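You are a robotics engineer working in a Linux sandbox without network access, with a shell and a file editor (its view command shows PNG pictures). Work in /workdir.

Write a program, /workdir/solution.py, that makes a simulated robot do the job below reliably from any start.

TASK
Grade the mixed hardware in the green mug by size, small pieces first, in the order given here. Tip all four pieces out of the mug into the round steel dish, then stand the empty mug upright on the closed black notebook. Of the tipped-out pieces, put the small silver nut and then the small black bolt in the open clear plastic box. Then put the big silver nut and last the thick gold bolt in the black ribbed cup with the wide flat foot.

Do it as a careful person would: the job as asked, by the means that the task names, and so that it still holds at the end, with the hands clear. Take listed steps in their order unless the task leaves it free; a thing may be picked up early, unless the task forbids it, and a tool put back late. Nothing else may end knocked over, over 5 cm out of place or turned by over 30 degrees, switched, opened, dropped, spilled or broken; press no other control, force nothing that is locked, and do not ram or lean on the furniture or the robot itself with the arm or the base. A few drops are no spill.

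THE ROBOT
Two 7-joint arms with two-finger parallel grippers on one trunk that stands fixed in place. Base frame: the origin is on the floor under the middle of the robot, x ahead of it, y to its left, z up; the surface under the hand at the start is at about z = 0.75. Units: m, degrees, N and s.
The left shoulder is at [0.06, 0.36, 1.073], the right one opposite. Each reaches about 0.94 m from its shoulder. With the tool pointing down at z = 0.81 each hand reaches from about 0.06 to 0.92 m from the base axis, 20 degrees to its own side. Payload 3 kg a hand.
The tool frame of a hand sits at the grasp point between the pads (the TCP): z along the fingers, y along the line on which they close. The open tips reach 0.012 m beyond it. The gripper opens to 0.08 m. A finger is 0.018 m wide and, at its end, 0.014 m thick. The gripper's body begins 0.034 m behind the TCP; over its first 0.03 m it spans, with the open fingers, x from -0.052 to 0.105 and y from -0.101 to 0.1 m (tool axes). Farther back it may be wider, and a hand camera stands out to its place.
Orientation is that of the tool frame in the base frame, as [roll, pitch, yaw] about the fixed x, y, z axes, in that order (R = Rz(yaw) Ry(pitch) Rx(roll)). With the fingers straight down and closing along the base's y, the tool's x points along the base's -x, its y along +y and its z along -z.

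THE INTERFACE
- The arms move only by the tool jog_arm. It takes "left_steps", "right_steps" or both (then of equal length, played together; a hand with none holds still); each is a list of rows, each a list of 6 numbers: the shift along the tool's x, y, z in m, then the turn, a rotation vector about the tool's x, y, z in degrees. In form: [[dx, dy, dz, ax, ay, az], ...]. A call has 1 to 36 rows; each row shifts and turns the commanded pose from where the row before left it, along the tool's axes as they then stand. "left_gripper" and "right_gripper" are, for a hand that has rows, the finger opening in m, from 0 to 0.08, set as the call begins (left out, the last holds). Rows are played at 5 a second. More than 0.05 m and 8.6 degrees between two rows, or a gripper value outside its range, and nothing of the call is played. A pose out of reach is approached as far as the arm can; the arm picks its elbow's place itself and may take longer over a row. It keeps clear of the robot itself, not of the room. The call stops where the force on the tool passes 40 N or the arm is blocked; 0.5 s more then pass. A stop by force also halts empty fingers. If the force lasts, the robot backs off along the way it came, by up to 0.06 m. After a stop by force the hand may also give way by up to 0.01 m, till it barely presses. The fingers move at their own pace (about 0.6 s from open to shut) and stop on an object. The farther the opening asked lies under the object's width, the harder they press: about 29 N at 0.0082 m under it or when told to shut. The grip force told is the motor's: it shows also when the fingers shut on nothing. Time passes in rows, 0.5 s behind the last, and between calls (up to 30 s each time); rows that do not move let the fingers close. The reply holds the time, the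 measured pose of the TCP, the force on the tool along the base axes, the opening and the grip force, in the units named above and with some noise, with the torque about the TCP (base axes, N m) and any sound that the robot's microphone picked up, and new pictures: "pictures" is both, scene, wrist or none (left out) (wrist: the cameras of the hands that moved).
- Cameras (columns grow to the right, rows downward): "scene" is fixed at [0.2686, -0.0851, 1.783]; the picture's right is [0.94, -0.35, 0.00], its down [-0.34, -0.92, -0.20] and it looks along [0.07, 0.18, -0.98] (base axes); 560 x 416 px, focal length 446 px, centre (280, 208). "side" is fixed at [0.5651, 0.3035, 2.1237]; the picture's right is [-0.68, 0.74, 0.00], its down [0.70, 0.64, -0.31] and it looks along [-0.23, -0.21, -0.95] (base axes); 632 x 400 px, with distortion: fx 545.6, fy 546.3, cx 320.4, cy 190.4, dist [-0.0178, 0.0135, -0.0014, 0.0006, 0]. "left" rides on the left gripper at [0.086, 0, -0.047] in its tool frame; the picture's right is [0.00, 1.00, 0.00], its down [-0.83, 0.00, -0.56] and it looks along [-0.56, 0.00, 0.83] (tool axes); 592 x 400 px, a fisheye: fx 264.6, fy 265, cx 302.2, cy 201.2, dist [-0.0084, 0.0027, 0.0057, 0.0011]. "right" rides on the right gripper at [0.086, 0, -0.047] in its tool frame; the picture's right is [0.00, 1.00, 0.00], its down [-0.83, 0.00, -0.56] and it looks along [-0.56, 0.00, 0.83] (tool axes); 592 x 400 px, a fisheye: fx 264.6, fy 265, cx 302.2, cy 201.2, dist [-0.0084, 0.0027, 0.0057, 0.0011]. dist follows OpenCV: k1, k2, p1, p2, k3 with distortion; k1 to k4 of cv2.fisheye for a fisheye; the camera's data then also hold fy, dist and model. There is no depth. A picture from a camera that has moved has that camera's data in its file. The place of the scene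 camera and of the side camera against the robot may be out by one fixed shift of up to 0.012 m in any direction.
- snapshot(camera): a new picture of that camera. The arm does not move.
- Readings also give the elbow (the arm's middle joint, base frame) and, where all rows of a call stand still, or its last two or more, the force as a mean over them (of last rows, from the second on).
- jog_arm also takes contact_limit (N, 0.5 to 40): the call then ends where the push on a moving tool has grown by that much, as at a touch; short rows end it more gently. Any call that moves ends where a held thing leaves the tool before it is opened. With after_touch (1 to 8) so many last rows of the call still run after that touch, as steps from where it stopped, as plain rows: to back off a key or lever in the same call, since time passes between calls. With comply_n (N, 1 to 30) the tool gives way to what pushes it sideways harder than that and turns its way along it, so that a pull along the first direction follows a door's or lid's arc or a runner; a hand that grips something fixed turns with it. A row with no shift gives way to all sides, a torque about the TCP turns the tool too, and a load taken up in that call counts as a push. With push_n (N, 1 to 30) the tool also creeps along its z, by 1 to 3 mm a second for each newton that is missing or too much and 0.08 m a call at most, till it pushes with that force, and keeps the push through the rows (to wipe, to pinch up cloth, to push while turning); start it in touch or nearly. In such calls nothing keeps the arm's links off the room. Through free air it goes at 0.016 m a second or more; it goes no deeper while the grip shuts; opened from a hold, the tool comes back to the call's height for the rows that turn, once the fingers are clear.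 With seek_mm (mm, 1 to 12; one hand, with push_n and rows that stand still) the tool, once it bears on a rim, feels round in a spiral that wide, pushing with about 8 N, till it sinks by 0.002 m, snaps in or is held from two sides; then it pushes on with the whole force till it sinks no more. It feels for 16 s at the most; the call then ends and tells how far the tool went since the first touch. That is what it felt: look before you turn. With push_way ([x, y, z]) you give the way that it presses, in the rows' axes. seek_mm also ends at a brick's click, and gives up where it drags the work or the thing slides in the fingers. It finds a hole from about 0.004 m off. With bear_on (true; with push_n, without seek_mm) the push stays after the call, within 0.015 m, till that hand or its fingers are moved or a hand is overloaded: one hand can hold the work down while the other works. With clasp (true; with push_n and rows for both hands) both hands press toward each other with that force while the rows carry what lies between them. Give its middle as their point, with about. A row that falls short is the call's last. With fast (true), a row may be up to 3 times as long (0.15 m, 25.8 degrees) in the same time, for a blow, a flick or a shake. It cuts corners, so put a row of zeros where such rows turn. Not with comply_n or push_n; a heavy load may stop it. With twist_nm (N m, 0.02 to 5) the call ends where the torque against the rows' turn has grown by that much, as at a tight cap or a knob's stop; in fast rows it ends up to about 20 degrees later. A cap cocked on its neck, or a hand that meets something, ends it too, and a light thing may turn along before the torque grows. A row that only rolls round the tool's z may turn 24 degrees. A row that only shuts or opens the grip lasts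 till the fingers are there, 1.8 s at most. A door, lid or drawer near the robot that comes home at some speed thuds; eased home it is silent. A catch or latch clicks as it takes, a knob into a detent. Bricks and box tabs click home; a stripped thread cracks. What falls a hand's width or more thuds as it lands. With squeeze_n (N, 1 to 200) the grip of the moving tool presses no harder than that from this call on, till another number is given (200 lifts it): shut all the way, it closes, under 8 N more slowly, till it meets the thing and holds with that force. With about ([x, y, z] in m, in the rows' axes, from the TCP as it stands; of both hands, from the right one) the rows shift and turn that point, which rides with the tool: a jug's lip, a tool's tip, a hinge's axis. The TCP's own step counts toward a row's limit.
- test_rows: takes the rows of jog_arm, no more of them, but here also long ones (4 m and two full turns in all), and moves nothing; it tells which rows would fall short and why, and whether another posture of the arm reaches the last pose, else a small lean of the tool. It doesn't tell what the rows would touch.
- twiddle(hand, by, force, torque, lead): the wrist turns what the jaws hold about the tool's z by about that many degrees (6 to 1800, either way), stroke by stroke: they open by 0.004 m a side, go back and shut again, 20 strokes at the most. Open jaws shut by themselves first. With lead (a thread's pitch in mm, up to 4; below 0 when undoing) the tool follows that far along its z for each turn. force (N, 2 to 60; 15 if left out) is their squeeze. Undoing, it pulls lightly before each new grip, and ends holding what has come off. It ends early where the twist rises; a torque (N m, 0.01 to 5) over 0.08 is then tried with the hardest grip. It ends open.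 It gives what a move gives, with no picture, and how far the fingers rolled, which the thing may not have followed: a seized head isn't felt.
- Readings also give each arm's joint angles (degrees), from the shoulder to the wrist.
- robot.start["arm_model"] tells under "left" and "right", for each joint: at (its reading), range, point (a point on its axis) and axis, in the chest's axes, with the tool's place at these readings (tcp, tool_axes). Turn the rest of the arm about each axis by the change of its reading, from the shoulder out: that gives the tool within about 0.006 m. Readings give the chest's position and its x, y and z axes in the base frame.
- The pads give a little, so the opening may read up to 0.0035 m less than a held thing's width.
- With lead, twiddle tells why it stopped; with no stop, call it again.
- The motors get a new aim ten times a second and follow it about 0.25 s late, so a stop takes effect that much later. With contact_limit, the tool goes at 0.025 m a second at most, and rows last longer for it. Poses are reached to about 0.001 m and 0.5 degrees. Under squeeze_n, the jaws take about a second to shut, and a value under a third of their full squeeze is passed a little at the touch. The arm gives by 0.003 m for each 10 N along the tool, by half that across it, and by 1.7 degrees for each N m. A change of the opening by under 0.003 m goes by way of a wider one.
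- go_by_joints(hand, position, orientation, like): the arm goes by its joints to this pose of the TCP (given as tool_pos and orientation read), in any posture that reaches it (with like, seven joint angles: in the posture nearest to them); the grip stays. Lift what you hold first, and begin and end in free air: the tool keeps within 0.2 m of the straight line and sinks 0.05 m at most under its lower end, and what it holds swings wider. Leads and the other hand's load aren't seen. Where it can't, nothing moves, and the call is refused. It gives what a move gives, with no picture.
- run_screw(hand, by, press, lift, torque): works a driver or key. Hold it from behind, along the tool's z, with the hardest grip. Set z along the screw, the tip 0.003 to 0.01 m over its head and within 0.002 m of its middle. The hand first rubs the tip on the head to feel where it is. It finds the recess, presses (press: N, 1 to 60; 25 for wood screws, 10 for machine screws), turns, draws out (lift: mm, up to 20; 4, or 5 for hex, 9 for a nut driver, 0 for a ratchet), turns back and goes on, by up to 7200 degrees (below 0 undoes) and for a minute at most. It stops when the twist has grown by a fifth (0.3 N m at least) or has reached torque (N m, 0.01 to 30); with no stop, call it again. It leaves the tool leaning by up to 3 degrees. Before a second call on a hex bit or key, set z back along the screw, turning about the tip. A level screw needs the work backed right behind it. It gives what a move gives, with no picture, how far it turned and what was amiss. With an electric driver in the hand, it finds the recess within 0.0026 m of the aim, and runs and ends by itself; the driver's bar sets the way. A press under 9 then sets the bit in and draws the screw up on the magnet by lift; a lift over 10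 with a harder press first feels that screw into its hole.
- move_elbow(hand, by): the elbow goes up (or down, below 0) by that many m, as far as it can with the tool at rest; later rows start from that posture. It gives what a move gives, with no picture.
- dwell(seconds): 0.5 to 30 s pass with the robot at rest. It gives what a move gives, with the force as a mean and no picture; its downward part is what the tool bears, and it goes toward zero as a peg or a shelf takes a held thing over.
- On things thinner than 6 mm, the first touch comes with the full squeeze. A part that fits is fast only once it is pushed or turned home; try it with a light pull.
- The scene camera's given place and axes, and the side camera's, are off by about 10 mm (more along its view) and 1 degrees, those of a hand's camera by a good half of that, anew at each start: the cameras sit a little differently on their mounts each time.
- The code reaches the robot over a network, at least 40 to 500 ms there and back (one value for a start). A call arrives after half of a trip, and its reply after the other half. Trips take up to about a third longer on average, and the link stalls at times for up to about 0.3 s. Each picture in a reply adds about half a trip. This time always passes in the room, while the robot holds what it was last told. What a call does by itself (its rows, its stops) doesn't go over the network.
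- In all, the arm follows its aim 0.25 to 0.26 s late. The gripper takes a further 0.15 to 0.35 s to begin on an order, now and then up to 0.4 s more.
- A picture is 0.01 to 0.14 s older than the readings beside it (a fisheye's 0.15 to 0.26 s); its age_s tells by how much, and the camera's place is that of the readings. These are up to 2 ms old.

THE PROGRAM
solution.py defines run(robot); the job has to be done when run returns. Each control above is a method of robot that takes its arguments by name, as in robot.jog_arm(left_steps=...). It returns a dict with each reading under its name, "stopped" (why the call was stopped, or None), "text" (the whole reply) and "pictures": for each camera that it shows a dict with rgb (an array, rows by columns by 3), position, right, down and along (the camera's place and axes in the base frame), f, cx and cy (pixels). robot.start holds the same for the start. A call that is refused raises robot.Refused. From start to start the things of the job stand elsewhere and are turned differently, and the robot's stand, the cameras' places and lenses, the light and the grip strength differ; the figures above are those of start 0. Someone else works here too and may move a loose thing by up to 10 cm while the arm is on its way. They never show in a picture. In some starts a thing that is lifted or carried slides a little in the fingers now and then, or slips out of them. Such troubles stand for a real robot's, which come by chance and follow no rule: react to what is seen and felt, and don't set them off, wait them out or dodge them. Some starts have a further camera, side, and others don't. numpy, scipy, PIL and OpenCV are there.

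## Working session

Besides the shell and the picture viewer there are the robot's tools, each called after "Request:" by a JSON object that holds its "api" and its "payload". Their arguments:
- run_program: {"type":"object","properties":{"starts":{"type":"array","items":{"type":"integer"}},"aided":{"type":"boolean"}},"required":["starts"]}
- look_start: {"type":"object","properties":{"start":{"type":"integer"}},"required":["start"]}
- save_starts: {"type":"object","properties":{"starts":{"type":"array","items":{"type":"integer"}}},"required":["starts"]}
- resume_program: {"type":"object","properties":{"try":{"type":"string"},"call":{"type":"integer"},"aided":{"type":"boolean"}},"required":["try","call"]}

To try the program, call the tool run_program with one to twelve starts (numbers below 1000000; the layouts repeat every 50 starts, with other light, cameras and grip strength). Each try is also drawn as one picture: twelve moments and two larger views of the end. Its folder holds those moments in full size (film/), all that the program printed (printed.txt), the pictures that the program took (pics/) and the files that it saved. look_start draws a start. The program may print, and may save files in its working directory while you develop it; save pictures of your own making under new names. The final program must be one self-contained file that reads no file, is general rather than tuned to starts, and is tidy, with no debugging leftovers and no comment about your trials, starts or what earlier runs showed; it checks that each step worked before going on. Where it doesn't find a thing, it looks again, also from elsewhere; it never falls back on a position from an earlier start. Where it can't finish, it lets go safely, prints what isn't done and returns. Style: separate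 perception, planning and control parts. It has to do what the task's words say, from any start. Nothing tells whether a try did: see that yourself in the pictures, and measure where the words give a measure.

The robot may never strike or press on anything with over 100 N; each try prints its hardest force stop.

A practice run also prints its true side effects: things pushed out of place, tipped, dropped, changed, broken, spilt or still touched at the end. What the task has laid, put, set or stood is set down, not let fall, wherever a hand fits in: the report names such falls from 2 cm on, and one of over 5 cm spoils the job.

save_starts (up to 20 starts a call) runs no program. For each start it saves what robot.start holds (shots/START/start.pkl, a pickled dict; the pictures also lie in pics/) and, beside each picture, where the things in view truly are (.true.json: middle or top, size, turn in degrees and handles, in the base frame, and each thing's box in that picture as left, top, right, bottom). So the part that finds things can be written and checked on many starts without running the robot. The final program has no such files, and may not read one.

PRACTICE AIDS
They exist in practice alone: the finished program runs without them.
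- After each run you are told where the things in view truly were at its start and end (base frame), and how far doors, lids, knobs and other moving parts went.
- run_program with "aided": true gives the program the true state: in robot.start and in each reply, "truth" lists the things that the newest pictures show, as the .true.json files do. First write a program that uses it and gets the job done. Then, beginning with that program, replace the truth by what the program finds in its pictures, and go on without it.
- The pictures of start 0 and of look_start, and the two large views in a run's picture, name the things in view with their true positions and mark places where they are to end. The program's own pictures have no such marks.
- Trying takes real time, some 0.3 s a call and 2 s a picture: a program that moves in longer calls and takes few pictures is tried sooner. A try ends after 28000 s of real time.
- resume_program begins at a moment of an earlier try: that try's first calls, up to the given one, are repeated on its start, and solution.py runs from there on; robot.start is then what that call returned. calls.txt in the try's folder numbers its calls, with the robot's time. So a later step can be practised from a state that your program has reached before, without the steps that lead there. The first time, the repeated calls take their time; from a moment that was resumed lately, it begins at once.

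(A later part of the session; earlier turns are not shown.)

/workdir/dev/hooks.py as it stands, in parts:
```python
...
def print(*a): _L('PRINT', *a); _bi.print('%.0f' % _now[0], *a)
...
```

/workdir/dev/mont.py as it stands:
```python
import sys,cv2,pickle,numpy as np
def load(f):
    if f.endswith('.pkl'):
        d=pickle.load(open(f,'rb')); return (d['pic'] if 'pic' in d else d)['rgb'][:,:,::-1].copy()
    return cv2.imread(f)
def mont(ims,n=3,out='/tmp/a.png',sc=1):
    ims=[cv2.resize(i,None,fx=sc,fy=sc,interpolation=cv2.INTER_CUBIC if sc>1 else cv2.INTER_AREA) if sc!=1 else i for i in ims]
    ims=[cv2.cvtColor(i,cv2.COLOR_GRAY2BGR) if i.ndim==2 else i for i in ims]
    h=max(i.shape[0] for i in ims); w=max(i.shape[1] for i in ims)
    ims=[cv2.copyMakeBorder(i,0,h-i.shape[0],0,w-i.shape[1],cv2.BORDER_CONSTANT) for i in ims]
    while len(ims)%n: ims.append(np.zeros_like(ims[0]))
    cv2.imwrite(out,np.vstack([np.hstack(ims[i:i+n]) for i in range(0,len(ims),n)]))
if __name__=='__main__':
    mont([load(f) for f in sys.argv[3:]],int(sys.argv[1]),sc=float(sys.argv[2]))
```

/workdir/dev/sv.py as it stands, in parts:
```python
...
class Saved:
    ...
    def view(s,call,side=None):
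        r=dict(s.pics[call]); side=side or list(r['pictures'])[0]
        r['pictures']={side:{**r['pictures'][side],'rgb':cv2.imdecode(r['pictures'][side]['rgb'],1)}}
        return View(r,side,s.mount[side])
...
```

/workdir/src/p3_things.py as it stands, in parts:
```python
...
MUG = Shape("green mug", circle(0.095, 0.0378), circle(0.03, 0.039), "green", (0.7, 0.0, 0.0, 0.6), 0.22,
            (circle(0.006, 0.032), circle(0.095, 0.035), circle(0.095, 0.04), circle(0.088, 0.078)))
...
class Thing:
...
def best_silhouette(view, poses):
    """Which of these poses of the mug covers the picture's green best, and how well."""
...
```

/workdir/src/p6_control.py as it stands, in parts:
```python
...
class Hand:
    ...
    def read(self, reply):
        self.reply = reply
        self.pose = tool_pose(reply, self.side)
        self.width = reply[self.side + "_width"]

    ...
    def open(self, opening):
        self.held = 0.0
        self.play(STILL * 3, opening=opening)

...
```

```bash
cd /workdir && cat dev/sv.py dev/faults.py dev/hooks.py dev/build.py; cat dev/t22.py | head -50
```

```text
import sys,pickle,glob,os,time
sys.path.insert(0,'/workdir/dev')
from mont import mont
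for f in sorted(glob.glob('/workdir/src/p[0-7]_*.py')): exec(compile(open(f).read(),f,'exec'))
np.set_printoptions(precision=1,suppress=True,linewidth=160)
KINDS=[SMALL_NUT,BLACK_BOLT,BIG_NUT,GOLD_BOLT]; BYNAME={x.name:x for x in KINDS+[MUG,DISH,NOTEBOOK,BOX,CUP,PATCH]}
class Saved:
    def __init__(s,name):
        s.name=name; s.S=pickle.load(open(f'/workdir/runs/{name}/saved.pkl','rb'))
        s.pics={e[1]:e[2] for e in s.S if e[0]=='pic'}; s.mount={e[1]:e[2] for e in s.S if e[0]=='mount'}
        s.pieces=[e for e in s.S if e[0]=='pieces']; s.things=[e for e in s.S if e[0]=='thing']
    def view(s,call,side=None):
        r=dict(s.pics[call]); side=side or list(r['pictures'])[0]
        r['pictures']={side:{**r['pictures'][side],'rgb':cv2.imdecode(r['pictures'][side]['rgb'],1)}}
        return View(r,side,s.mount[side])
    def case(s,e):
        return [s.view(*k) for k in e[2]],[BYNAME[n] for n in e[3]],Thing(BYNAME[e[4][0]],e[4][1],e[4][2],1),{BYNAME[n]:Piece(BYNAME[n],*p) for n,p in e[5].items()},{BYNAME[n]:c for n,c in e[6].items()}
    def at(s,call): return s.case([e for e in s.pieces if e[1]<=call][-1])
def bgr(v,g=1.0): return (v.rgb*g).clip(0,255).astype(np.uint8)[:,:,::-1].copy()
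def u8(a,lo,hi): return np.clip((a-lo)/(hi-lo)*255,0,255).astype(np.uint8)
def overlay(v,mid,F={},half=0.07,pitch=0.0004,truth={}):
    s=Sheet(v,mid,half,pitch); im=bgr(s,1.4)
    for k,col in zip(KINDS,((0,0,255),(255,0,255),(0,255,0),(255,255,0))):
        if k in F:
            for part in k.parts:
                q=(s.pixel(F[k].placed(part))*16).astype(np.int32); a,b=np.split(q,2)
                cv2.polylines(im,[a,b]+[np.array(x) for x in zip(a,b)][::(1 if len(a)==6 else 4)],True,col,1,cv2.LINE_AA,4)
        if truth.get(k) is not None: cv2.circle(im,tuple(int(x) for x in s.pixel(truth[k])),2,col,-1)
    return im

# ---- development only: injected faults, to exercise the recovery code ----
import json as _js, glob as _gl
_F = {}
def _layout(start):
    c = [t['centre'] for t in start['truth'] if t['name'] == 'steel parts dish'][0]
    best = None
    for k in range(40):
        for f in _gl.glob(f'/workdir/shots/{k}/pics/*scene.true.json'):
            d = _js.load(open(f)); d = d if isinstance(d, list) else d.get('things')
            for t in d:
                if t['name'] == 'steel parts dish':
                    e = np.linalg.norm(np.subtract(t['centre'], c))
                    if best is None or e < best[0]: best = e, k
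    return best[1]
def _take(name):
    if _F.get(name):
        v = _F[name].pop(0)
        if v is not None: _L('FAULT', name, v)
        return v
def _shifted(thing, d): return Thing(thing.shape, thing.foot + at(d, 0), thing.yaw, thing.score)
_survey = Bench.survey
def _survey2(self):
    _survey(self)
    for shape in list(self.things):
        d = _take('after survey ' + shape.name)
        if d == 'lost': del self.things[shape]
        elif d: self.things[shape] = _shifted(self.things[shape], d)
Bench.survey = _survey2
_inspect = Grading.inspect
def _inspect2(self, site, kinds, count=5):
    d = _take('before inspect ' + site.shape.name)
    if d: site = self.bench.things[site.shape] = _shifted(site, d)
    site, pieces = _inspect(self, site, kinds, count)
    d = _take('after inspect ' + site.shape.name)
    if d:
        site = self.bench.things[site.shape] = _shifted(site, d)
        for p in pieces.values(): p.middle = p.middle + at(d, 0)
    return site, pieces
Grading.inspect = _inspect2
_locate = Bench.locate
def _locate2(self, hand, shape, **o):
    thing, view = _locate(self, hand, shape, **o)
    d = _take('after locate ' + shape.name)
    if d: thing = self.things[shape] = _shifted(thing, d)
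    return thing, view
Bench.locate = _locate2
_deliver = Grading.deliver
def _deliver2(self, kind, shape):
    share = _take('drop ' + kind.name)
    if share is not None:
        hand = self.hand; goal = self.bench.things[shape].foot
        place = at(hand.pose[0] + share * (goal - hand.pose[0]), self.bench.table + 0.1)
        self.bench.travel(hand, hand.reach.over(place, hand.reach.bearing(place)))
        for g in (hand.held + 0.006, 0.0): hand.robot.jog_arm(left_steps=STILL * 3, left_gripper=g)
    return _deliver(self, kind, shape)
Grading.deliver = _deliver2
_run0 = _run
def _run(robot):
    k = _layout(robot.start); _F.update(_js.load(open('/workdir/dev/faults.json')).get(str(k), {})); _L('LAYOUT', k, _F)
    _run0(robot)


# ---- development hooks (not part of the final program) ----
import pickle as _pk, time as _time, traceback as _tb, builtins as _bi
np.set_printoptions(precision=1, suppress=True, linewidth=200)
_log = open('log.txt', 'w'); _T = {}; _now = [0.0, 0]; _saved = []
_NAMES = {SMALL_NUT: 'six-millimetre nut', BLACK_BOLT: 'short five-millimetre bolt', BIG_NUT: 'ten-millimetre nut', GOLD_BOLT: 'short eight-millimetre bolt',
          MUG: 'mug', DISH: 'steel parts dish', NOTEBOOK: 'notebook', BOX: 'spares box', CUP: 'ribbed end cap'}
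def _L(*a): _bi.print('%3d %5.1f' % (_now[1], _now[0]), *a, file=_log, flush=True)
def print(*a): _L('PRINT', *a); _bi.print('%.0f' % _now[0], *a)
class _Robot:
    def __init__(s, r): s._r = r; s.start = r.start; s.Refused = r.Refused; s._take(r.start)
    def _take(s, r):
        _now[0] = r['time_s']; r['_call'] = _now[1]
        for t in r.get('truth') or []: _T[t['name']] = t
        if r.get('pictures'):
            q = {k: v for k, v in r.items() if k not in ('text', 'pictures', 'arm_model')}
            q['pictures'] = {k: {**p, 'rgb': cv2.imencode('.png', p['rgb'])[1]} for k, p in r['pictures'].items() if k in ('left', 'right')}
            _saved.append(('pic', _now[1], q))
    def __getattr__(s, n):
        def call(**k):
            r = getattr(s._r, n)(**k); _now[1] += 1; s._take(r)
            for side in ('left', 'right'):
                if side + '_steps' in k or k.get('hand') == side:
                    _L('  .', side[0], n[:3], len(k.get(side + '_steps', [])), {a: b for a, b in k.items() if a in ('contact_limit', 'push_n', side + '_gripper')} or '', np.array(r[side + '_tool_pos']) * 1e3,
                       'w%.1f' % (r[side + '_width'] * 1e3), 'f', np.array(r[side + '_contact_force']), 'q', np.round(r[side + '_joint angles']).astype(int), 'PIC' if r.get('pictures') else '', (r['stopped'] or '')[:70])
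            return r
        return call
_vi = View.__init__
def _view_init(self, reply, side, mount=np.zeros(6)): _vi(self, reply, side, mount); self.key = (reply['_call'], side)
View.__init__ = _view_init
def _true(x):
    t = _T.get(_NAMES.get(x))
    if not t: return None
    c = np.array(t['centre'])
    if x is MUG and t.get('handles'): c = c - 0.019 * unit(at(np.subtract(t['handles'][0], t['centre']), 0))
    return c
def _wrap(name, after):
    f = globals()[name]
    def g(*a, **k):
        t = _time.process_time(); r = f(*a, **k); after(r, _time.process_time() - t, *a, **k); return r
    globals()[name] = g
def _a_thing(r, dt, views, shape, middle, reach, yaws, enough, taken=()):
    c = _true(shape); _saved.append(('thing', _now[1], [v.key for v in views], shape.name, middle, reach, r and (r.foot, r.yaw, r.score), c))
    _L('find', shape.name, len(views), 'r%.2f z%.0f' % (reach, middle[2] * 1e3), 'NONE' if r is None else '%.2f' % r.score + ' at %s' % (r.foot[:2] * 1e3) + (' err %s' % ((r.foot - c)[:2] * 1e3) if c is not None else ''))
def _a_pieces(r, dt, views, kinds, site):
    _saved.append(('pieces', _now[1], [v.key for v in views], [k.name for k in kinds], (site.shape.name, site.foot, site.yaw), {k.name: (p.middle, p.axes, p.score) for k, p in r.items()}, {k.name: _true(k) for k in kinds}))
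    for k in kinds:
        c = _true(k); p = r.get(k)
        _L('piece', site.shape.name, '|', k.name, 'UNSEEN' if p is None else '%.2f tilt %.0f' % (p.score, np.degrees(np.arccos(0.99999 * p.axes[2, 2]))) + ' at %s' % ((p.middle - site.floor) * 1e3),
           '' if c is None else ('err %s' % ((p.middle - c) * 1e3) if p else 'true %s' % ((c - site.floor) * 1e3)))
_wrap('best_match', _a_thing); _wrap('find_pieces', _a_pieces)
_wrap('calibrate', lambda r, dt, views, table: (_saved.append(('mount', views[0].key[1], r[0])), _L('calib', r[0] * 1e3, r[1] * 1e3)))
_wrap('plan_grasp', lambda r, dt, reach, piece, *a: _L('grasp', piece.kind.name, r and 'firm' * int(r.firm) + ' cost %.1f width %.1f open %.1f at %s lean %.0f' % (r.cost, r.width * 1e3, r.opening * 1e3, r.pose[0] * 1e3, np.degrees(np.arccos(-0.999999 * r.pose[1][2, 2]))), '%.1fs' % dt))
_wrap('plan_release', lambda r, dt, reach, grasp, opening, vessel, *a: _L('release', vessel.shape.name, r and 'at %s tips %.1f lean %.0f' % ((r[0] - vessel.floor) * 1e3, (r[0][2] - TIP - vessel.floor[2]) * 1e3, np.degrees(np.arccos(-0.999999 * r[1][2, 2]))), '%.1fs' % dt))
_wrap('plan_drag', lambda r, dt, reach, piece, *a: _L('DRAG', piece.kind.name, r and (r[0][0] * 1e3, r[1] * 1e3)))
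_wrap('mug_in_hand', lambda r, dt, view, hold: _L('inhand', 'pivot %.0f' % np.degrees(Rotation.from_matrix(r[1] @ hold[1].T).magnitude()), 'tilt %.0f' % np.degrees(np.arccos((view.tool[1] @ r[1])[2, 2])), 'true', _T.get('mug', {}).get('tilt')))
_wrap('best_silhouette', lambda r, dt, view, poses: _L('silhouette %.2f' % r[1], (poses[r[0]][0] - poses[len(poses) // 2][0]) * 1e3))
_wrap('is_there', lambda r, dt, view, thing: r or _L('NOT THERE', thing.shape.name, 'err', (thing.foot - _true(thing.shape))[:2] * 1e3))
_wrap('mug_is_empty', lambda r, dt, *a: _L('empty', r))
_wrap('handle_side', lambda r, dt, *a: _L('handle', r))
_run = run
def run(robot):
    try: _run(_Robot(robot))
    except Exception: _L(_tb.format_exc()); _bi.print(_tb.format_exc()[-400:])
    finally: _pk.dump(_saved, open('saved.pkl', 'wb')); _L('END')
import glob,sys
s=''.join(open(f).read() for f in sorted(glob.glob('/workdir/src/p[0-9]_*.py')))
if 'final' not in sys.argv: s+=open('/workdir/dev/hooks.py').read()
for extra in sys.argv[1:]:
    if extra.endswith('.py'): s+=open(extra).read()
open('/workdir/solution.py','w').write(s); compile(s,'solution.py','exec'); print(len(s.splitlines()),'lines')
exec(open('/workdir/dev/sv.py').read())
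res={}; rs=np.random.default_rng(0)
for d in sorted(glob.glob('/workdir/runs/01[5-8]_*'))[int(sys.argv[1])::2]:
    n=d.split('/')[-1]; S=Saved(n)
    V=[S.view(c,s) for c in (0,1,4,5) for s in ('left','right')]
    first={BYNAME[e[3]]:Thing(BYNAME[e[3]],*e[6]) for e in S.things if e[1]==5 and e[6]}
    for sh in (BOX,DISH):
        yaws=[0.0] if sh is DISH else np.arange(0,180,7.5)
        f=match_shape(V,sh,at(WORK_AREA[0],first[sh].foot[2]),0.5,0.002,yaws,[t for t in first.values() if t.shape is not CUP and (sh is BOX or t.shape in (MUG,DISH))])
        res.setdefault('survey '+sh.name,[]).append((first[sh].score,f.score))
    for e in S.things:
        sh=BYNAME[e[3]]
        if sh in (BOX,CUP) and e[6] and len(e[2])==1 and e[5]>0.1 and e[1]+1 in S.pics:
            v=S.view(e[1]+1); th=Thing(sh,*e[6])
            if not th.holds(v.tool[0],-0.01): continue
            sc=lambda p: match_shape([v],sh,p,0.004,0.002,[th.yaw]).score
            res.setdefault('confirm '+sh.name,[]).append((sc(th.foot),max(sc(th.foot+rs.uniform(0.015,0.03)*heading(rs.uniform(0,360))) for _ in range(3)),max(sc(th.foot+rs.uniform(0.03,0.1)*heading(rs.uniform(0,360))) for _ in range(3))))
pickle.dump(res,open(f'/tmp/t20_{sys.argv[1]}.pkl','wb'))
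```

```bash
cd /workdir && grep -H "find green mug [23]" runs/02[12]_*/log.txt | cut -c1-160; cat > dev/t24.py <<'EOF'
exec(open('/workdir/dev/sv.py').read())
for d in sorted(glob.glob('/workdir/runs/02[12]_*')):
    n=d.split('/')[-1]; S=Saved(n)
    for e in S.things:
        if e[3]=='green mug' and len(e[2]) in (2,3) and e[6]:
            th=Thing(MUG,*e[6]); V=[S.view(*k) for k in e[2]]
            shifts = 0.002 * np.array([(x, y, 0) for x in range(-6, 7) for y in range(-6, 7)])
            out=[best_silhouette(v,[(th.rim+s,np.eye(3)) for s in shifts]) for v in V]
            print(n,e[1],'%.2f'%th.score,(th.foot-e[7])[:2]*1e3,[('%.2f'%s,round(1e3*np.linalg.norm(shifts[b]))) for b,s in out])
EOF
OMP_NUM_THREADS=1 python3 dev/t24.py
```

```text
runs/022_start32/log.txt: 12  70.1 find green mug 3 r0.03 z750 NONE
runs/022_start32/log.txt: 23 109.1 find green mug 3 r0.03 z750 0.51 at [ 348.8 -229.2] err [-1.2 -0.2]
runs/022_start68/log.txt: 12  68.2 find green mug 3 r0.03 z750 0.45 at [ 350.8 -278.8] err [0.8 0.2]
runs/022_start83/log.txt: 16  88.3 find green mug 3 r0.03 z750 NONE
runs/022_start83/log.txt: 27 138.3 find green mug 3 r0.03 z750 0.47 at [ 400.4 -229.2] err [ 0.4 -0.2]
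022_start32 23 0.51 [-1.2 -0.2] [('-0.88', 12), ('-0.67', 12), ('-0.71', 13)]
022_start68 12 0.45 [0.8 0.2] [('-0.88', 13), ('-0.70', 11), ('-0.78', 12)]
022_start83 27 0.47 [ 0.4 -0.2] [('-0.87', 12), ('-0.59', 8), ('-0.70', 12)]
```

```bash
cd /workdir && cat src/p5_plan.py src/p6_control.py
```

```text
# ======================================================================================
# Planning: reach and clearance
# ======================================================================================

by_cost = operator.itemgetter(0)


class Reach:
    """What one arm can do with ease, judged from the place of its wrist."""

    def __init__(self, shoulder):
        self.shoulder = np.asarray(shoulder, float)
        self.easy_yaw = -45.0 * np.sign(shoulder[1])

    def bearing(self, point):
        return azimuth(np.asarray(point) - self.shoulder)

    def easy_way(self, point):
        """A yaw from which the hand can turn far both ways over this point."""
        return self.bearing(at(point, 0)) + self.easy_yaw / 2

    def allows(self, pose):
        place, axes = pose
        back = self.shoulder - (place - 0.207 * axes[:, 2])
        stretch = np.linalg.norm(back - 0.088 * unit(back - axes[:, 2] * (back @ axes[:, 2])))
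        roll = wrap(azimuth(axes[:, 1]) - 90 - self.bearing(place), self.easy_yaw) - self.easy_yaw
        return 0.245 < stretch < 0.69 and abs(roll) < 135

    def leaning(self, axes, place):
        """The pose place(axes), with the tool leant as little as reach demands; None if out of reach."""
        across = heading(self.bearing(place(axes)) + 90)
        for lean in sorted(np.arange(-42, 43, 2.0), key=abs):
            leant = turn(across, lean) @ axes
            if self.allows((place(leant), leant)):
                return place(leant), leant
        return None

    def over(self, point, yaw):
        return self.leaning(downward(yaw), lambda axes: np.asarray(point))


STRAIGHT, FLARE, ROOT = 0.016, 0.75, 0.027      # over its straight tip a finger flares out to its root's thickness


def block(low, high, flare=(0.0, 0.0, 0.0, 0.0)):
    """A box in the tool frame as half spaces; its sides (-x, +x, -y, +y) may widen away from the tips."""
    normals = np.array([[-1, 0, flare[0]], [1, 0, flare[1]], [0, -1, flare[2]], [0, 1, flare[3]], [0, 0, -1], [0, 0, 1]])
    return normals, np.r_[-low[0], high[0], -low[1], high[1], -low[2], high[2]] + np.r_[flare, 0, 0] * high[2]


def finger_blocks(opening):
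    tip, root = opening / 2 + FINGER, opening / 2 + ROOT
    bend = TIP - STRAIGHT
    knee = bend - (ROOT - FINGER) / FLARE
    return [block((-PAD_HALF, -tip, bend), (PAD_HALF, tip, TIP)),
            block((-PAD_HALF, -tip, knee), (PAD_HALF, tip, bend), (0.1, 0.1, FLARE, FLARE)),
            block((-0.011, -root, -PALM), (0.011, root, knee))]


BODY_BLOCKS = [block((-0.021, -0.101, -0.05), (0.021, 0.101, -PALM), (0.7, 0.7, 0, 0)),
               block((-0.052, -0.104, -0.3), (0.06, 0.104, -0.05)),
               block((0.03, -0.03, -0.1), (0.108, 0.03, -PALM))]
OPEN_HAND = finger_blocks(FULL_OPEN) + BODY_BLOCKS


def lowest(blocks, pose, points, margin):
    """The height of the TCP at which these blocks, grown sideways by margin, come down on a point."""
    place, axes = pose
    offsets = points - at(place, 0)
    height = -np.inf
    for normals, limits in blocks:
        normals = normals @ axes.T
        rise = np.where(np.abs(normals[:, 2]) < 1e-6, 1e-6, normals[:, 2])
        levels = (offsets @ normals.T - limits - margin * np.hypot(normals[:, 0], normals[:, 1])) / rise
        meets, leaves = levels[:, rise < 0].min(1), levels[:, rise > 0].max(1)
        height = max(height, meets[meets >= leaves].max(initial=-np.inf))
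    return height


def cloud_of(things, near=None, radius=0.25):
    points = np.vstack([np.empty((0, 3))] + [thing.cloud() for thing in things])
    return points if near is None else points[np.linalg.norm((points - near)[:, :2], axis=1) < radius]


def plan_vantage(reach, target, eye, tips, yaw, things):
    """A pose with the camera over eye and the finger tips no lower than tips, from which target shows."""
    obstacles = cloud_of(things, eye)
    for change in sorted(np.arange(-180, 180, 20.0), key=abs):
        pose = reach.leaning(downward(yaw + change, 10), lambda axes: at(eye - axes @ CAMERA, tips + TIP))
        if pose is not None:
            place, axes = pose
            place = at(place, max(place[2], lowest(OPEN_HAND, pose, obstacles, 0.015) + 0.01))
            sight = unit((target - place) @ axes - CAMERA)
            if -0.75 < sight[0] < -0.1 and abs(sight[1]) < 0.6 and (axes @ CAMERA)[2] > 0.01:
                return place, axes
    return None


def plan_transfer(reach, start, goal, level, things):
    """Waypoints up from start, across at level or above whatever is near, and down to goal."""
    obstacles = cloud_of(things)[::5]
    yaws = [wrap(azimuth(axes[:, 1]) - 90, reach.bearing(place) + reach.easy_yaw) for place, axes in (start, goal)]
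    count = 1 + int(max(apart(start[0], goal[0]) / 0.06, abs(yaws[1] - yaws[0]) / 45))
    path = [start]
    for share in np.arange(1, count) / count:
        place = start[0] + share * (goal[0] - start[0])
        yaw = yaws[0] + share * (yaws[1] - yaws[0])
        path.append(reach.over(at(place, max(place[2], level)), yaw) or (place, downward(yaw)))
    path.append(goal)
    level = max([level] + [lowest(OPEN_HAND, pose, obstacles, 0.03) + 0.015 for pose in path])
    return [(at(place, max(place[2], level)), axes) for place, axes in path] + [goal]


# ======================================================================================
# Planning: the mug
# ======================================================================================

# The mug's frame has its origin in the middle of the rim, z up its axis and x towards the lip that
# pours. The fingers pinch the wall on its right, leaning so that the hand ends above the dish.
MUG_GRIP = np.array([0.0, -0.0368, -0.010]), downward(0, -40)
MUG_HOLD = -MUG_GRIP[1].T @ MUG_GRIP[0], MUG_GRIP[1].T
LIP = np.array([0.039, 0.0, 0.0])


def carrying(hold, place, yaw, tilt=0.0, point=np.zeros(3)):
    """The tool pose that puts this point of the held mug at place, with the mug tipped towards yaw."""
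    mug_axes = turn(UP, yaw) @ turn(Y, tilt)
    axes = mug_axes @ hold[1].T
    return place - mug_axes @ point - axes @ hold[0], axes


def first_in_reach(reach, paths):
    return next((path for path in paths if all(reach.allows(pose) for pose in path)), None)


def plan_mug_grip(reach, mug, handle):
    """Above the rim and on it, with the handle out of the camera's way and on top while pouring."""
    return first_in_reach(reach, ([carrying(MUG_HOLD, mug.rim + rise * UP, handle - behind) for rise in (0.035, 0.0)]
                                  for behind in (145, 130, 160, 115, 175, 100, 190, 85)))


def plan_glance(reach, spot, tilt, level):
    """Holds the mug beside a spot so that the camera sees past it."""
    def poses(yaw):
        return [carrying(MUG_HOLD, at(spot - 0.135 * heading(yaw - 90) + 0.045 * heading(yaw), level), yaw, tilt)]
    return first_in_reach(reach, (poses(reach.bearing(spot) + off) for off in (90, 75, 105, 60, 45, 30, 15)))


def plan_pour(reach, hold, dish):
    """Four paths: down to the dish, a slow tipping with the lip circling to spread the pieces, the
    last of the tipping, and up again."""
    for yaw in reach.bearing(dish.foot) + np.array([90, 105, 75, 120, 60, 135]):
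        def lip(rise, tilt, ahead=-0.035, aside=0.0):
            return carrying(hold, dish.rim + ahead * heading(yaw) + aside * heading(yaw - 90) + rise * UP, yaw, tilt, LIP)

        swirl = [lip(0.011 + i * 4e-5, 92 + 0.3 * i, -0.031 - 0.012 * np.cos(i * np.pi / 3), 0.026 * np.sin(i * np.pi / 3))
                 for i in range(67)]
        paths = ([lip(0.105, 45), lip(0.055, 70), swirl[0]], swirl[1:], [lip(0.022, 120), lip(0.03, 126)],
                 [lip(0.05, 85), lip(0.11, 45)])
        if all(reach.allows(pose) for path in paths for pose in path):
            return paths
    return None


def plan_stand(reach, hold, foot):
    """Upright over the place, and just above it."""
    def poses(yaw):
        return [carrying(hold, foot + (MUG.top.z + rise) * UP, yaw) for rise in (0.04, 0.008)]
    return first_in_reach(reach, (poses(reach.bearing(foot) + off) for off in (60, 45, 75, 30, 90, 15, 105, 0, 120)))


# ======================================================================================
# Planning: the nuts and bolts
# ======================================================================================

@dataclass
class Grasp:
    kind: Hardware
    pose: tuple         # with the finger tips at their final height
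    opening: float
    width: float        # of the piece between the pads
    clear: float        # the height of the TCP at which the fingers are above all that is near
    load: np.ndarray    # points on the held piece, in the tool frame
    firm: bool          # enough of the piece is between the pads to carry it far
    cost: float


GOOD_GRASP = 8.0        # a costlier grasp is tried only after the neighbours have been cleared away
SKIM = 0.0013           # the finger tips keep this far off a floor
SQUEEZE = 18.0
DRAG = 0.036


def finger_room(own, others):
    """For points in grasp axes (x across the pads, y along the closing line, z over the tips):
    the places of the two pads when open, and how far they keep from everything."""
    beside = own[(np.abs(own[:, 0]) < PAD_HALF + 0.002) & (own[:, 2] > -0.001), 1]
    low, high = beside.min(), beside.max()
    others = others[others[:, 2] > -0.001]
    thick = np.clip(FINGER + FLARE * (others[:, 2] - STRAIGHT), FINGER, ROOT)
    best = -1.0, low, high
    for margin in (0.003, 0.002, 0.001, 0.0003):
        lane = np.abs(others[:, 0]) < PAD_HALF + margin
        ahead = others[:, 1] > (low + high) / 2
        rooms = (low - (others[:, 1] + thick)[lane & ~ahead].max(initial=-1.0),
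                 (others[:, 1] - thick)[lane & ahead].min(initial=1.0) - high)
        gaps = np.clip(np.array(rooms) * 0.55, 0.0012, 0.005)
        best = max(best, (min(margin, *(rooms - gaps), *gaps), low - gaps[0], high + gaps[1]))
    return best


def pinches(piece, own, near, floor, yaw, rise, failed):
    """The ways to pinch a piece with upright fingers at this yaw and rise over the floor. Each has a cost,
    the tips' place, the opening, the piece's width, whether it holds firmly, and the piece about the tips."""
    narrowest = piece.kind.shank or (piece.kind.height if piece.stands else piece.kind.flats)
    frame, origin = turn(UP, yaw), at(piece.middle, floor + rise)
    points, others = (own - origin) @ frame, (near - origin) @ frame
    for shift in np.arange(-0.018, 0.0181, 0.0015):
        moved = points - shift * X
        between = moved[np.abs(moved[:, 0]) < PAD_HALF]
        pinched = between[between[:, 2] > (0.003 if rise > SKIM else 0.001)]
        if len(pinched) < 8:
            continue
        width, share = np.ptp(pinched[:, 1]), np.ptp(pinched[:, 0]) / min(np.ptp(points[:, 0]), 0.017)
        tapers = np.ptp(between[between[:, 2] > 0, 1]) > width + 0.0015
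        if share < 0.35 or tapers or not 0.9 * narrowest < width < narrowest + 0.009:
            continue
        room, low, high = finger_room(moved, others - shift * X)
        if room < -0.0005:
            continue
        tips = origin + frame @ [shift, (low + high) / 2, 0]
        misses = sum(apart(tips, place) < 0.006 and abs(wrap(yaw - tried, 0, 180)) < 25 for place, tried in failed)
        cost = (1.6 * (3 - 1000 * room) + 200 * (width - narrowest) + 9 * max(0.9 - share, 0) + 120 * abs(shift)
                + 1.5 * (rise > SKIM) + 4 * misses)
        yield cost, tips, high - low, width, share > 0.6, (moved - np.median(pinched[:, 1]) * Y) @ frame.T


def plan_grasp(reach, piece, floor, neighbours, things, failed):
    """The cheapest pinch for which the whole hand has room, leaning if need be; None if there is none."""
    own = piece.cloud()
    if 0 < piece.bottom - floor < 0.0025:
        own = own - (piece.bottom - floor) * UP
    near, around = cloud_of(neighbours + things, piece.middle, 0.06), cloud_of(things, piece.middle)
    options = []
    for yaw, rise in itertools.product(np.arange(0, 180, 6.0), (SKIM, 0.004, 0.007, 0.011)):
        for cost, *pinch in sorted(pinches(piece, own, near, floor, yaw, rise, failed), key=by_cost)[:2]:
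            options += [(cost + 0.25 * abs(pitch), yaw, pitch, *pinch) for pitch in range(-32, 33, 8)]
    for cost, yaw, pitch, tips, opening, width, firm, held in sorted(options, key=by_cost):
        for way in sorted((yaw, yaw + 180), key=lambda way: abs(wrap(way - reach.bearing(tips), -20) + 20)):
            pose = reach.leaning(downward(way, pitch),
                                 lambda axes: tips - TIP * axes[:, 2] + PAD_HALF * abs(axes[2, 0]) * UP)
            if pose is None or lowest(BODY_BLOCKS, pose, around, 0.005) > pose[0][2] - 0.001:
                continue
            place, axes = pose
            clear = max(lowest(finger_blocks(opening), pose, np.vstack([own, near]), 0.003) + 0.002, place[2] + 0.006)
            return Grasp(piece.kind, pose, opening, width, clear, (tips + held - place) @ axes, firm, cost)
    return None


def covers(upper, lower):
    """Whether a piece lies on another."""
    gaps = upper.cloud()[::3, None] - lower.cloud()[None, ::3]
    above = gaps[..., 2][np.hypot(gaps[..., 0], gaps[..., 1]) < 0.0012]
    return above.size > 12 and np.median(above) > 0.003


def plan_release(reach, grasp, opening, vessel, inside, things):
    """The pose for letting go in a vessel: as low as the hand fits, apart from the pieces inside, and
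    not where the piece would stay perched on a tall one."""
    obstacles, pieces = cloud_of(things, vessel.foot), cloud_of(inside)
    tall = pieces[pieces[:, 2] > vessel.floor[2] + 0.012]
    low, high = grasp.load.min(0), grasp.load.max(0)
    outline = vessel.shape.walls[0]
    margin, span = (0.001, np.linspace(-1, 1, 15)) if vessel.shape is CUP else (0.004, np.linspace(-1, 1, 9))
    grid = np.dstack(np.meshgrid(span * (outline.half_x - 0.012), span * (outline.half_y - 0.012), 0)).reshape(-1, 3)
    best_cost, best = np.inf, None
    for spot in vessel.floor + grid[outline.distance(grid) < -0.011] @ turn(UP, vessel.yaw).T:
        to_pieces, to_tall = (np.linalg.norm((cloud - spot)[:, :2], axis=1).min(initial=1.0) for cloud in (pieces, tall))
        spot_cost = (-0.5 * min(to_pieces - (high - low)[:2].mean() / 2, 0.03) - 4 * min(to_tall, 0.0045)
                     + 0.02 * apart(spot, vessel.foot))
        for yaw in reach.bearing(spot) + np.arange(-90, 76, 15.0):
            pose = reach.leaning(downward(yaw), lambda axes: at(spot - axes @ (low + high) / 2, vessel.rim[2]))
            if pose is None:
                continue
            load = pose[0] + grasp.load[::2] @ pose[1].T
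            wall = -vessel.distance(load, outline).max()
            cost = spot_cost - 0.8 * min(wall, 0.022) - 2 * min(wall, 0.004) + 1e-5 * abs(yaw - reach.bearing(spot))
            if wall < 0.0012 or cost > best_cost:
                continue
            resting = pose[0][2] + vessel.floor[2] - load[:, 2].min()
            height = max(resting, lowest(finger_blocks(opening) + BODY_BLOCKS, pose, obstacles, margin) + 0.0015,
                         lowest(finger_blocks(opening) + [block(low, high)], pose, pieces, 0.0),
                         vessel.floor[2] + TIP + SKIM + PAD_HALF * abs(pose[1][2, 0]))
            if cost + height - resting < best_cost:
                best_cost, best = cost + height - resting, (at(pose[0], height), pose[1])
    return best


def plan_drag(reach, piece, neighbours, things, towards):
    """Where to put the shut finger tips on a piece, and the shift that draws it into the open.
    The shift runs slantwise to a level axis, so that the piece slides and does not roll away."""
    own, others = piece.cloud(), cloud_of(neighbours)
    near = cloud_of(neighbours + things, piece.middle, 0.06)
    top = own[own[:, 2] > own[:, 2].max() - 0.0015].mean(0)
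    inward = azimuth(towards - top)
    touches = []
    for lead, aside in itertools.product(np.arange(0.0, 0.0071, 0.001), (0.0, -0.004, 0.004, -0.008, 0.008)):
        pose = reach.over(top + turn(UP, inward) @ [lead, aside, TIP], wrap(inward, reach.bearing(top) - 10, 180))
        if pose is not None:
            held_up = lowest(finger_blocks(0.0), pose, near, 0.001) - pose[0][2]
            touches.append((3 * max(held_up, -0.001) + 0.3 * lead + 0.2 * abs(aside), pose))

    def way_cost(way):
        end = own[::8] + DRAG * heading(way)
        crowding = np.linalg.norm((others[::8, None] - end)[..., :2], axis=-1).min(initial=0.02)
        rolling = abs(heading(way + 90) @ piece.axes[:, 2])
        return 0.1 * max(rolling - 0.75, 0) + 0.3 * np.linalg.norm((end - towards)[:, :2], axis=1).max() - crowding

    if not touches:
        return None
    return min(touches, key=by_cost)[1], DRAG * heading(min(inward + np.arange(-60, 61, 10.0), key=way_cost))


# ======================================================================================
# Control
# ======================================================================================

STILL = [[0.0] * 6]
MOST_ROWS = 36
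STEP, SWING = 0.045, 8.0        # the longest shift and turn of a row


class Unfinished(Exception):
    """A step of the job cannot be done."""


class Setback(Exception):
    """An attempt has failed in a way that a fresh look may mend."""


class Unreached(Setback):
    """The arm has fallen short of a pose."""


class Slipped(Setback):
    """The hand has lost what it held."""


def rows_through(start, poses, step=STEP, swing=SWING, least=1):
    """Rows for jog_arm that lead from start through these poses."""
    rows, (place, axes) = [], start
    for goal, goal_axes in poses:
        rotation = Rotation.from_matrix(axes.T @ goal_axes).as_rotvec(degrees=True)
        count = max(least, int(np.ceil(max(np.linalg.norm(goal - place) / step, np.linalg.norm(rotation) / swing))))
        for _ in range(count):
            rows.append(np.r_[(goal - place) @ axes / count, rotation / count].tolist())
            axes = axes @ Rotation.from_rotvec(rotation / count, degrees=True).as_matrix()
        place = goal
    return rows


class Hand:
    """One arm with its gripper and camera. Every move is reckoned from the measured pose."""

    def __init__(self, robot, side):
        self.robot, self.side = robot, side
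        self.reach = Reach([0.06, 0.36 if side == "left" else -0.36, 1.073])
        self.mount = np.zeros(6)
        self.held = 0.0         # the width of what the fingers hold
        self.read(robot.start)
        self.easy_joints = self.reply[side + "_joint angles"]

    def read(self, reply):
        self.reply = reply
        self.pose = tool_pose(reply, self.side)
        self.width = reply[self.side + "_width"]

    def view(self):
        return View(self.reply, self.side, self.mount)

    def raised(self, rise):
        return self.pose[0] + rise * UP, self.pose[1]

    def miss(self, pose):
        """How far the tool is from a pose, with a degree counted as 1.5 mm."""
        angle = np.degrees(Rotation.from_matrix(self.pose[1].T @ pose[1]).magnitude())
        return max(np.linalg.norm(self.pose[0] - pose[0]), 0.0015 * angle)

    def play(self, rows, opening=None, picture=False, **options):
        """Plays any number of rows and tells whether they were stopped."""
        if opening is not None:
            options[self.side + "_gripper"] = float(np.clip(opening, 0, FULL_OPEN))
        for first in range(0, len(rows), MOST_ROWS):
            if picture and first + MOST_ROWS >= len(rows):
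                options["pictures"] = "wrist"
            self.read(self.robot.jog_arm(**{self.side + "_steps": rows[first:first + MOST_ROWS]}, **options))
            stopped = self.reply["stopped"]
            if self.held and (self.width < 0.3 * self.held or "left the tool" in (stopped or "")):
                self.held = 0.0
                self.play(STILL)
                raise Slipped("it has slipped from the fingers")
            if stopped:
                return True
        return False

    def move(self, poses, step=STEP, swing=SWING, rest=0, **options):
        """Moves through poses in free air, and checks that the last is reached."""
        if self.play(rows_through(self.pose, poses, step, swing) + STILL * rest, **options):
            self.play(rows_through(self.pose, [self.raised(0.02)]))
            raise Setback("the arm was stopped")
        if self.miss(poses[-1]) > 0.008:
            self.play(STILL * 3)
        if self.miss(poses[-1]) > 0.008:
            self.play(rows_through(poses[-1], [self.pose]))
            raise Unreached("the arm has fallen short")

    def look(self, poses, **options):
        self.move(poses, rest=3, picture=True, **options)
        return self.view()

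    def feel(self, pose, slow, step=0.002, limit=3.0):
        """Goes down to a pose, with short rows over the last slow part, and stops at a touch.
        Tells how far above the pose it has ended."""
        near = pose[0] + min(slow, self.pose[0][2] - pose[0][2]) * UP, pose[1]
        self.play(rows_through(self.pose, [near], 0.005) + rows_through(near, [pose], step), contact_limit=limit)
        return self.pose[0][2] - pose[0][2]

    def shut(self, squeeze, least, most):
        """Shuts the fingers and tells whether they hold something of the expected width."""
        jammed = self.play(STILL * 3, opening=0.0, squeeze_n=squeeze)
        self.held = self.width if least < self.width < most and not jammed else 0.0
        return bool(self.held)

    def open(self, opening):
        self.held = 0.0
        self.play(STILL * 3, opening=opening)

    def unwind(self):
        """Brings the arm back to an easy posture, well above the table."""
        place = at(self.reach.shoulder + 0.42 * heading(self.reach.bearing(self.pose[0])), 1.0)
        self.play(rows_through(self.pose, [self.raised(max(0.95 - self.pose[0][2], 0.0))]))
        try:
            self.read(self.robot.go_by_joints(hand=self.side, position=place.tolist(), like=self.easy_joints,
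                                              orientation=[180.0, 0.0, float(wrap(self.reach.bearing(place) + 180))]))
        except self.robot.Refused:
            pass


def look_with_both(hands, poses):
    """Moves the hands together and gives their views."""
    count = max(len(rows_through(hand.pose, [pose])) for hand, pose in zip(hands, poses))
    rows = [rows_through(hand.pose, [pose], least=count) + STILL * 3 for hand, pose in zip(hands, poses)]
    for first in range(0, count + 3, MOST_ROWS):
        steps = {hand.side + "_steps": own[first:first + MOST_ROWS] for hand, own in zip(hands, rows)}
        reply = hands[0].robot.jog_arm(**steps, pictures="wrist")
        for hand in hands:
            hand.read(reply)
        if reply["stopped"]:
            break
    return [hand.view() for hand in hands]
```

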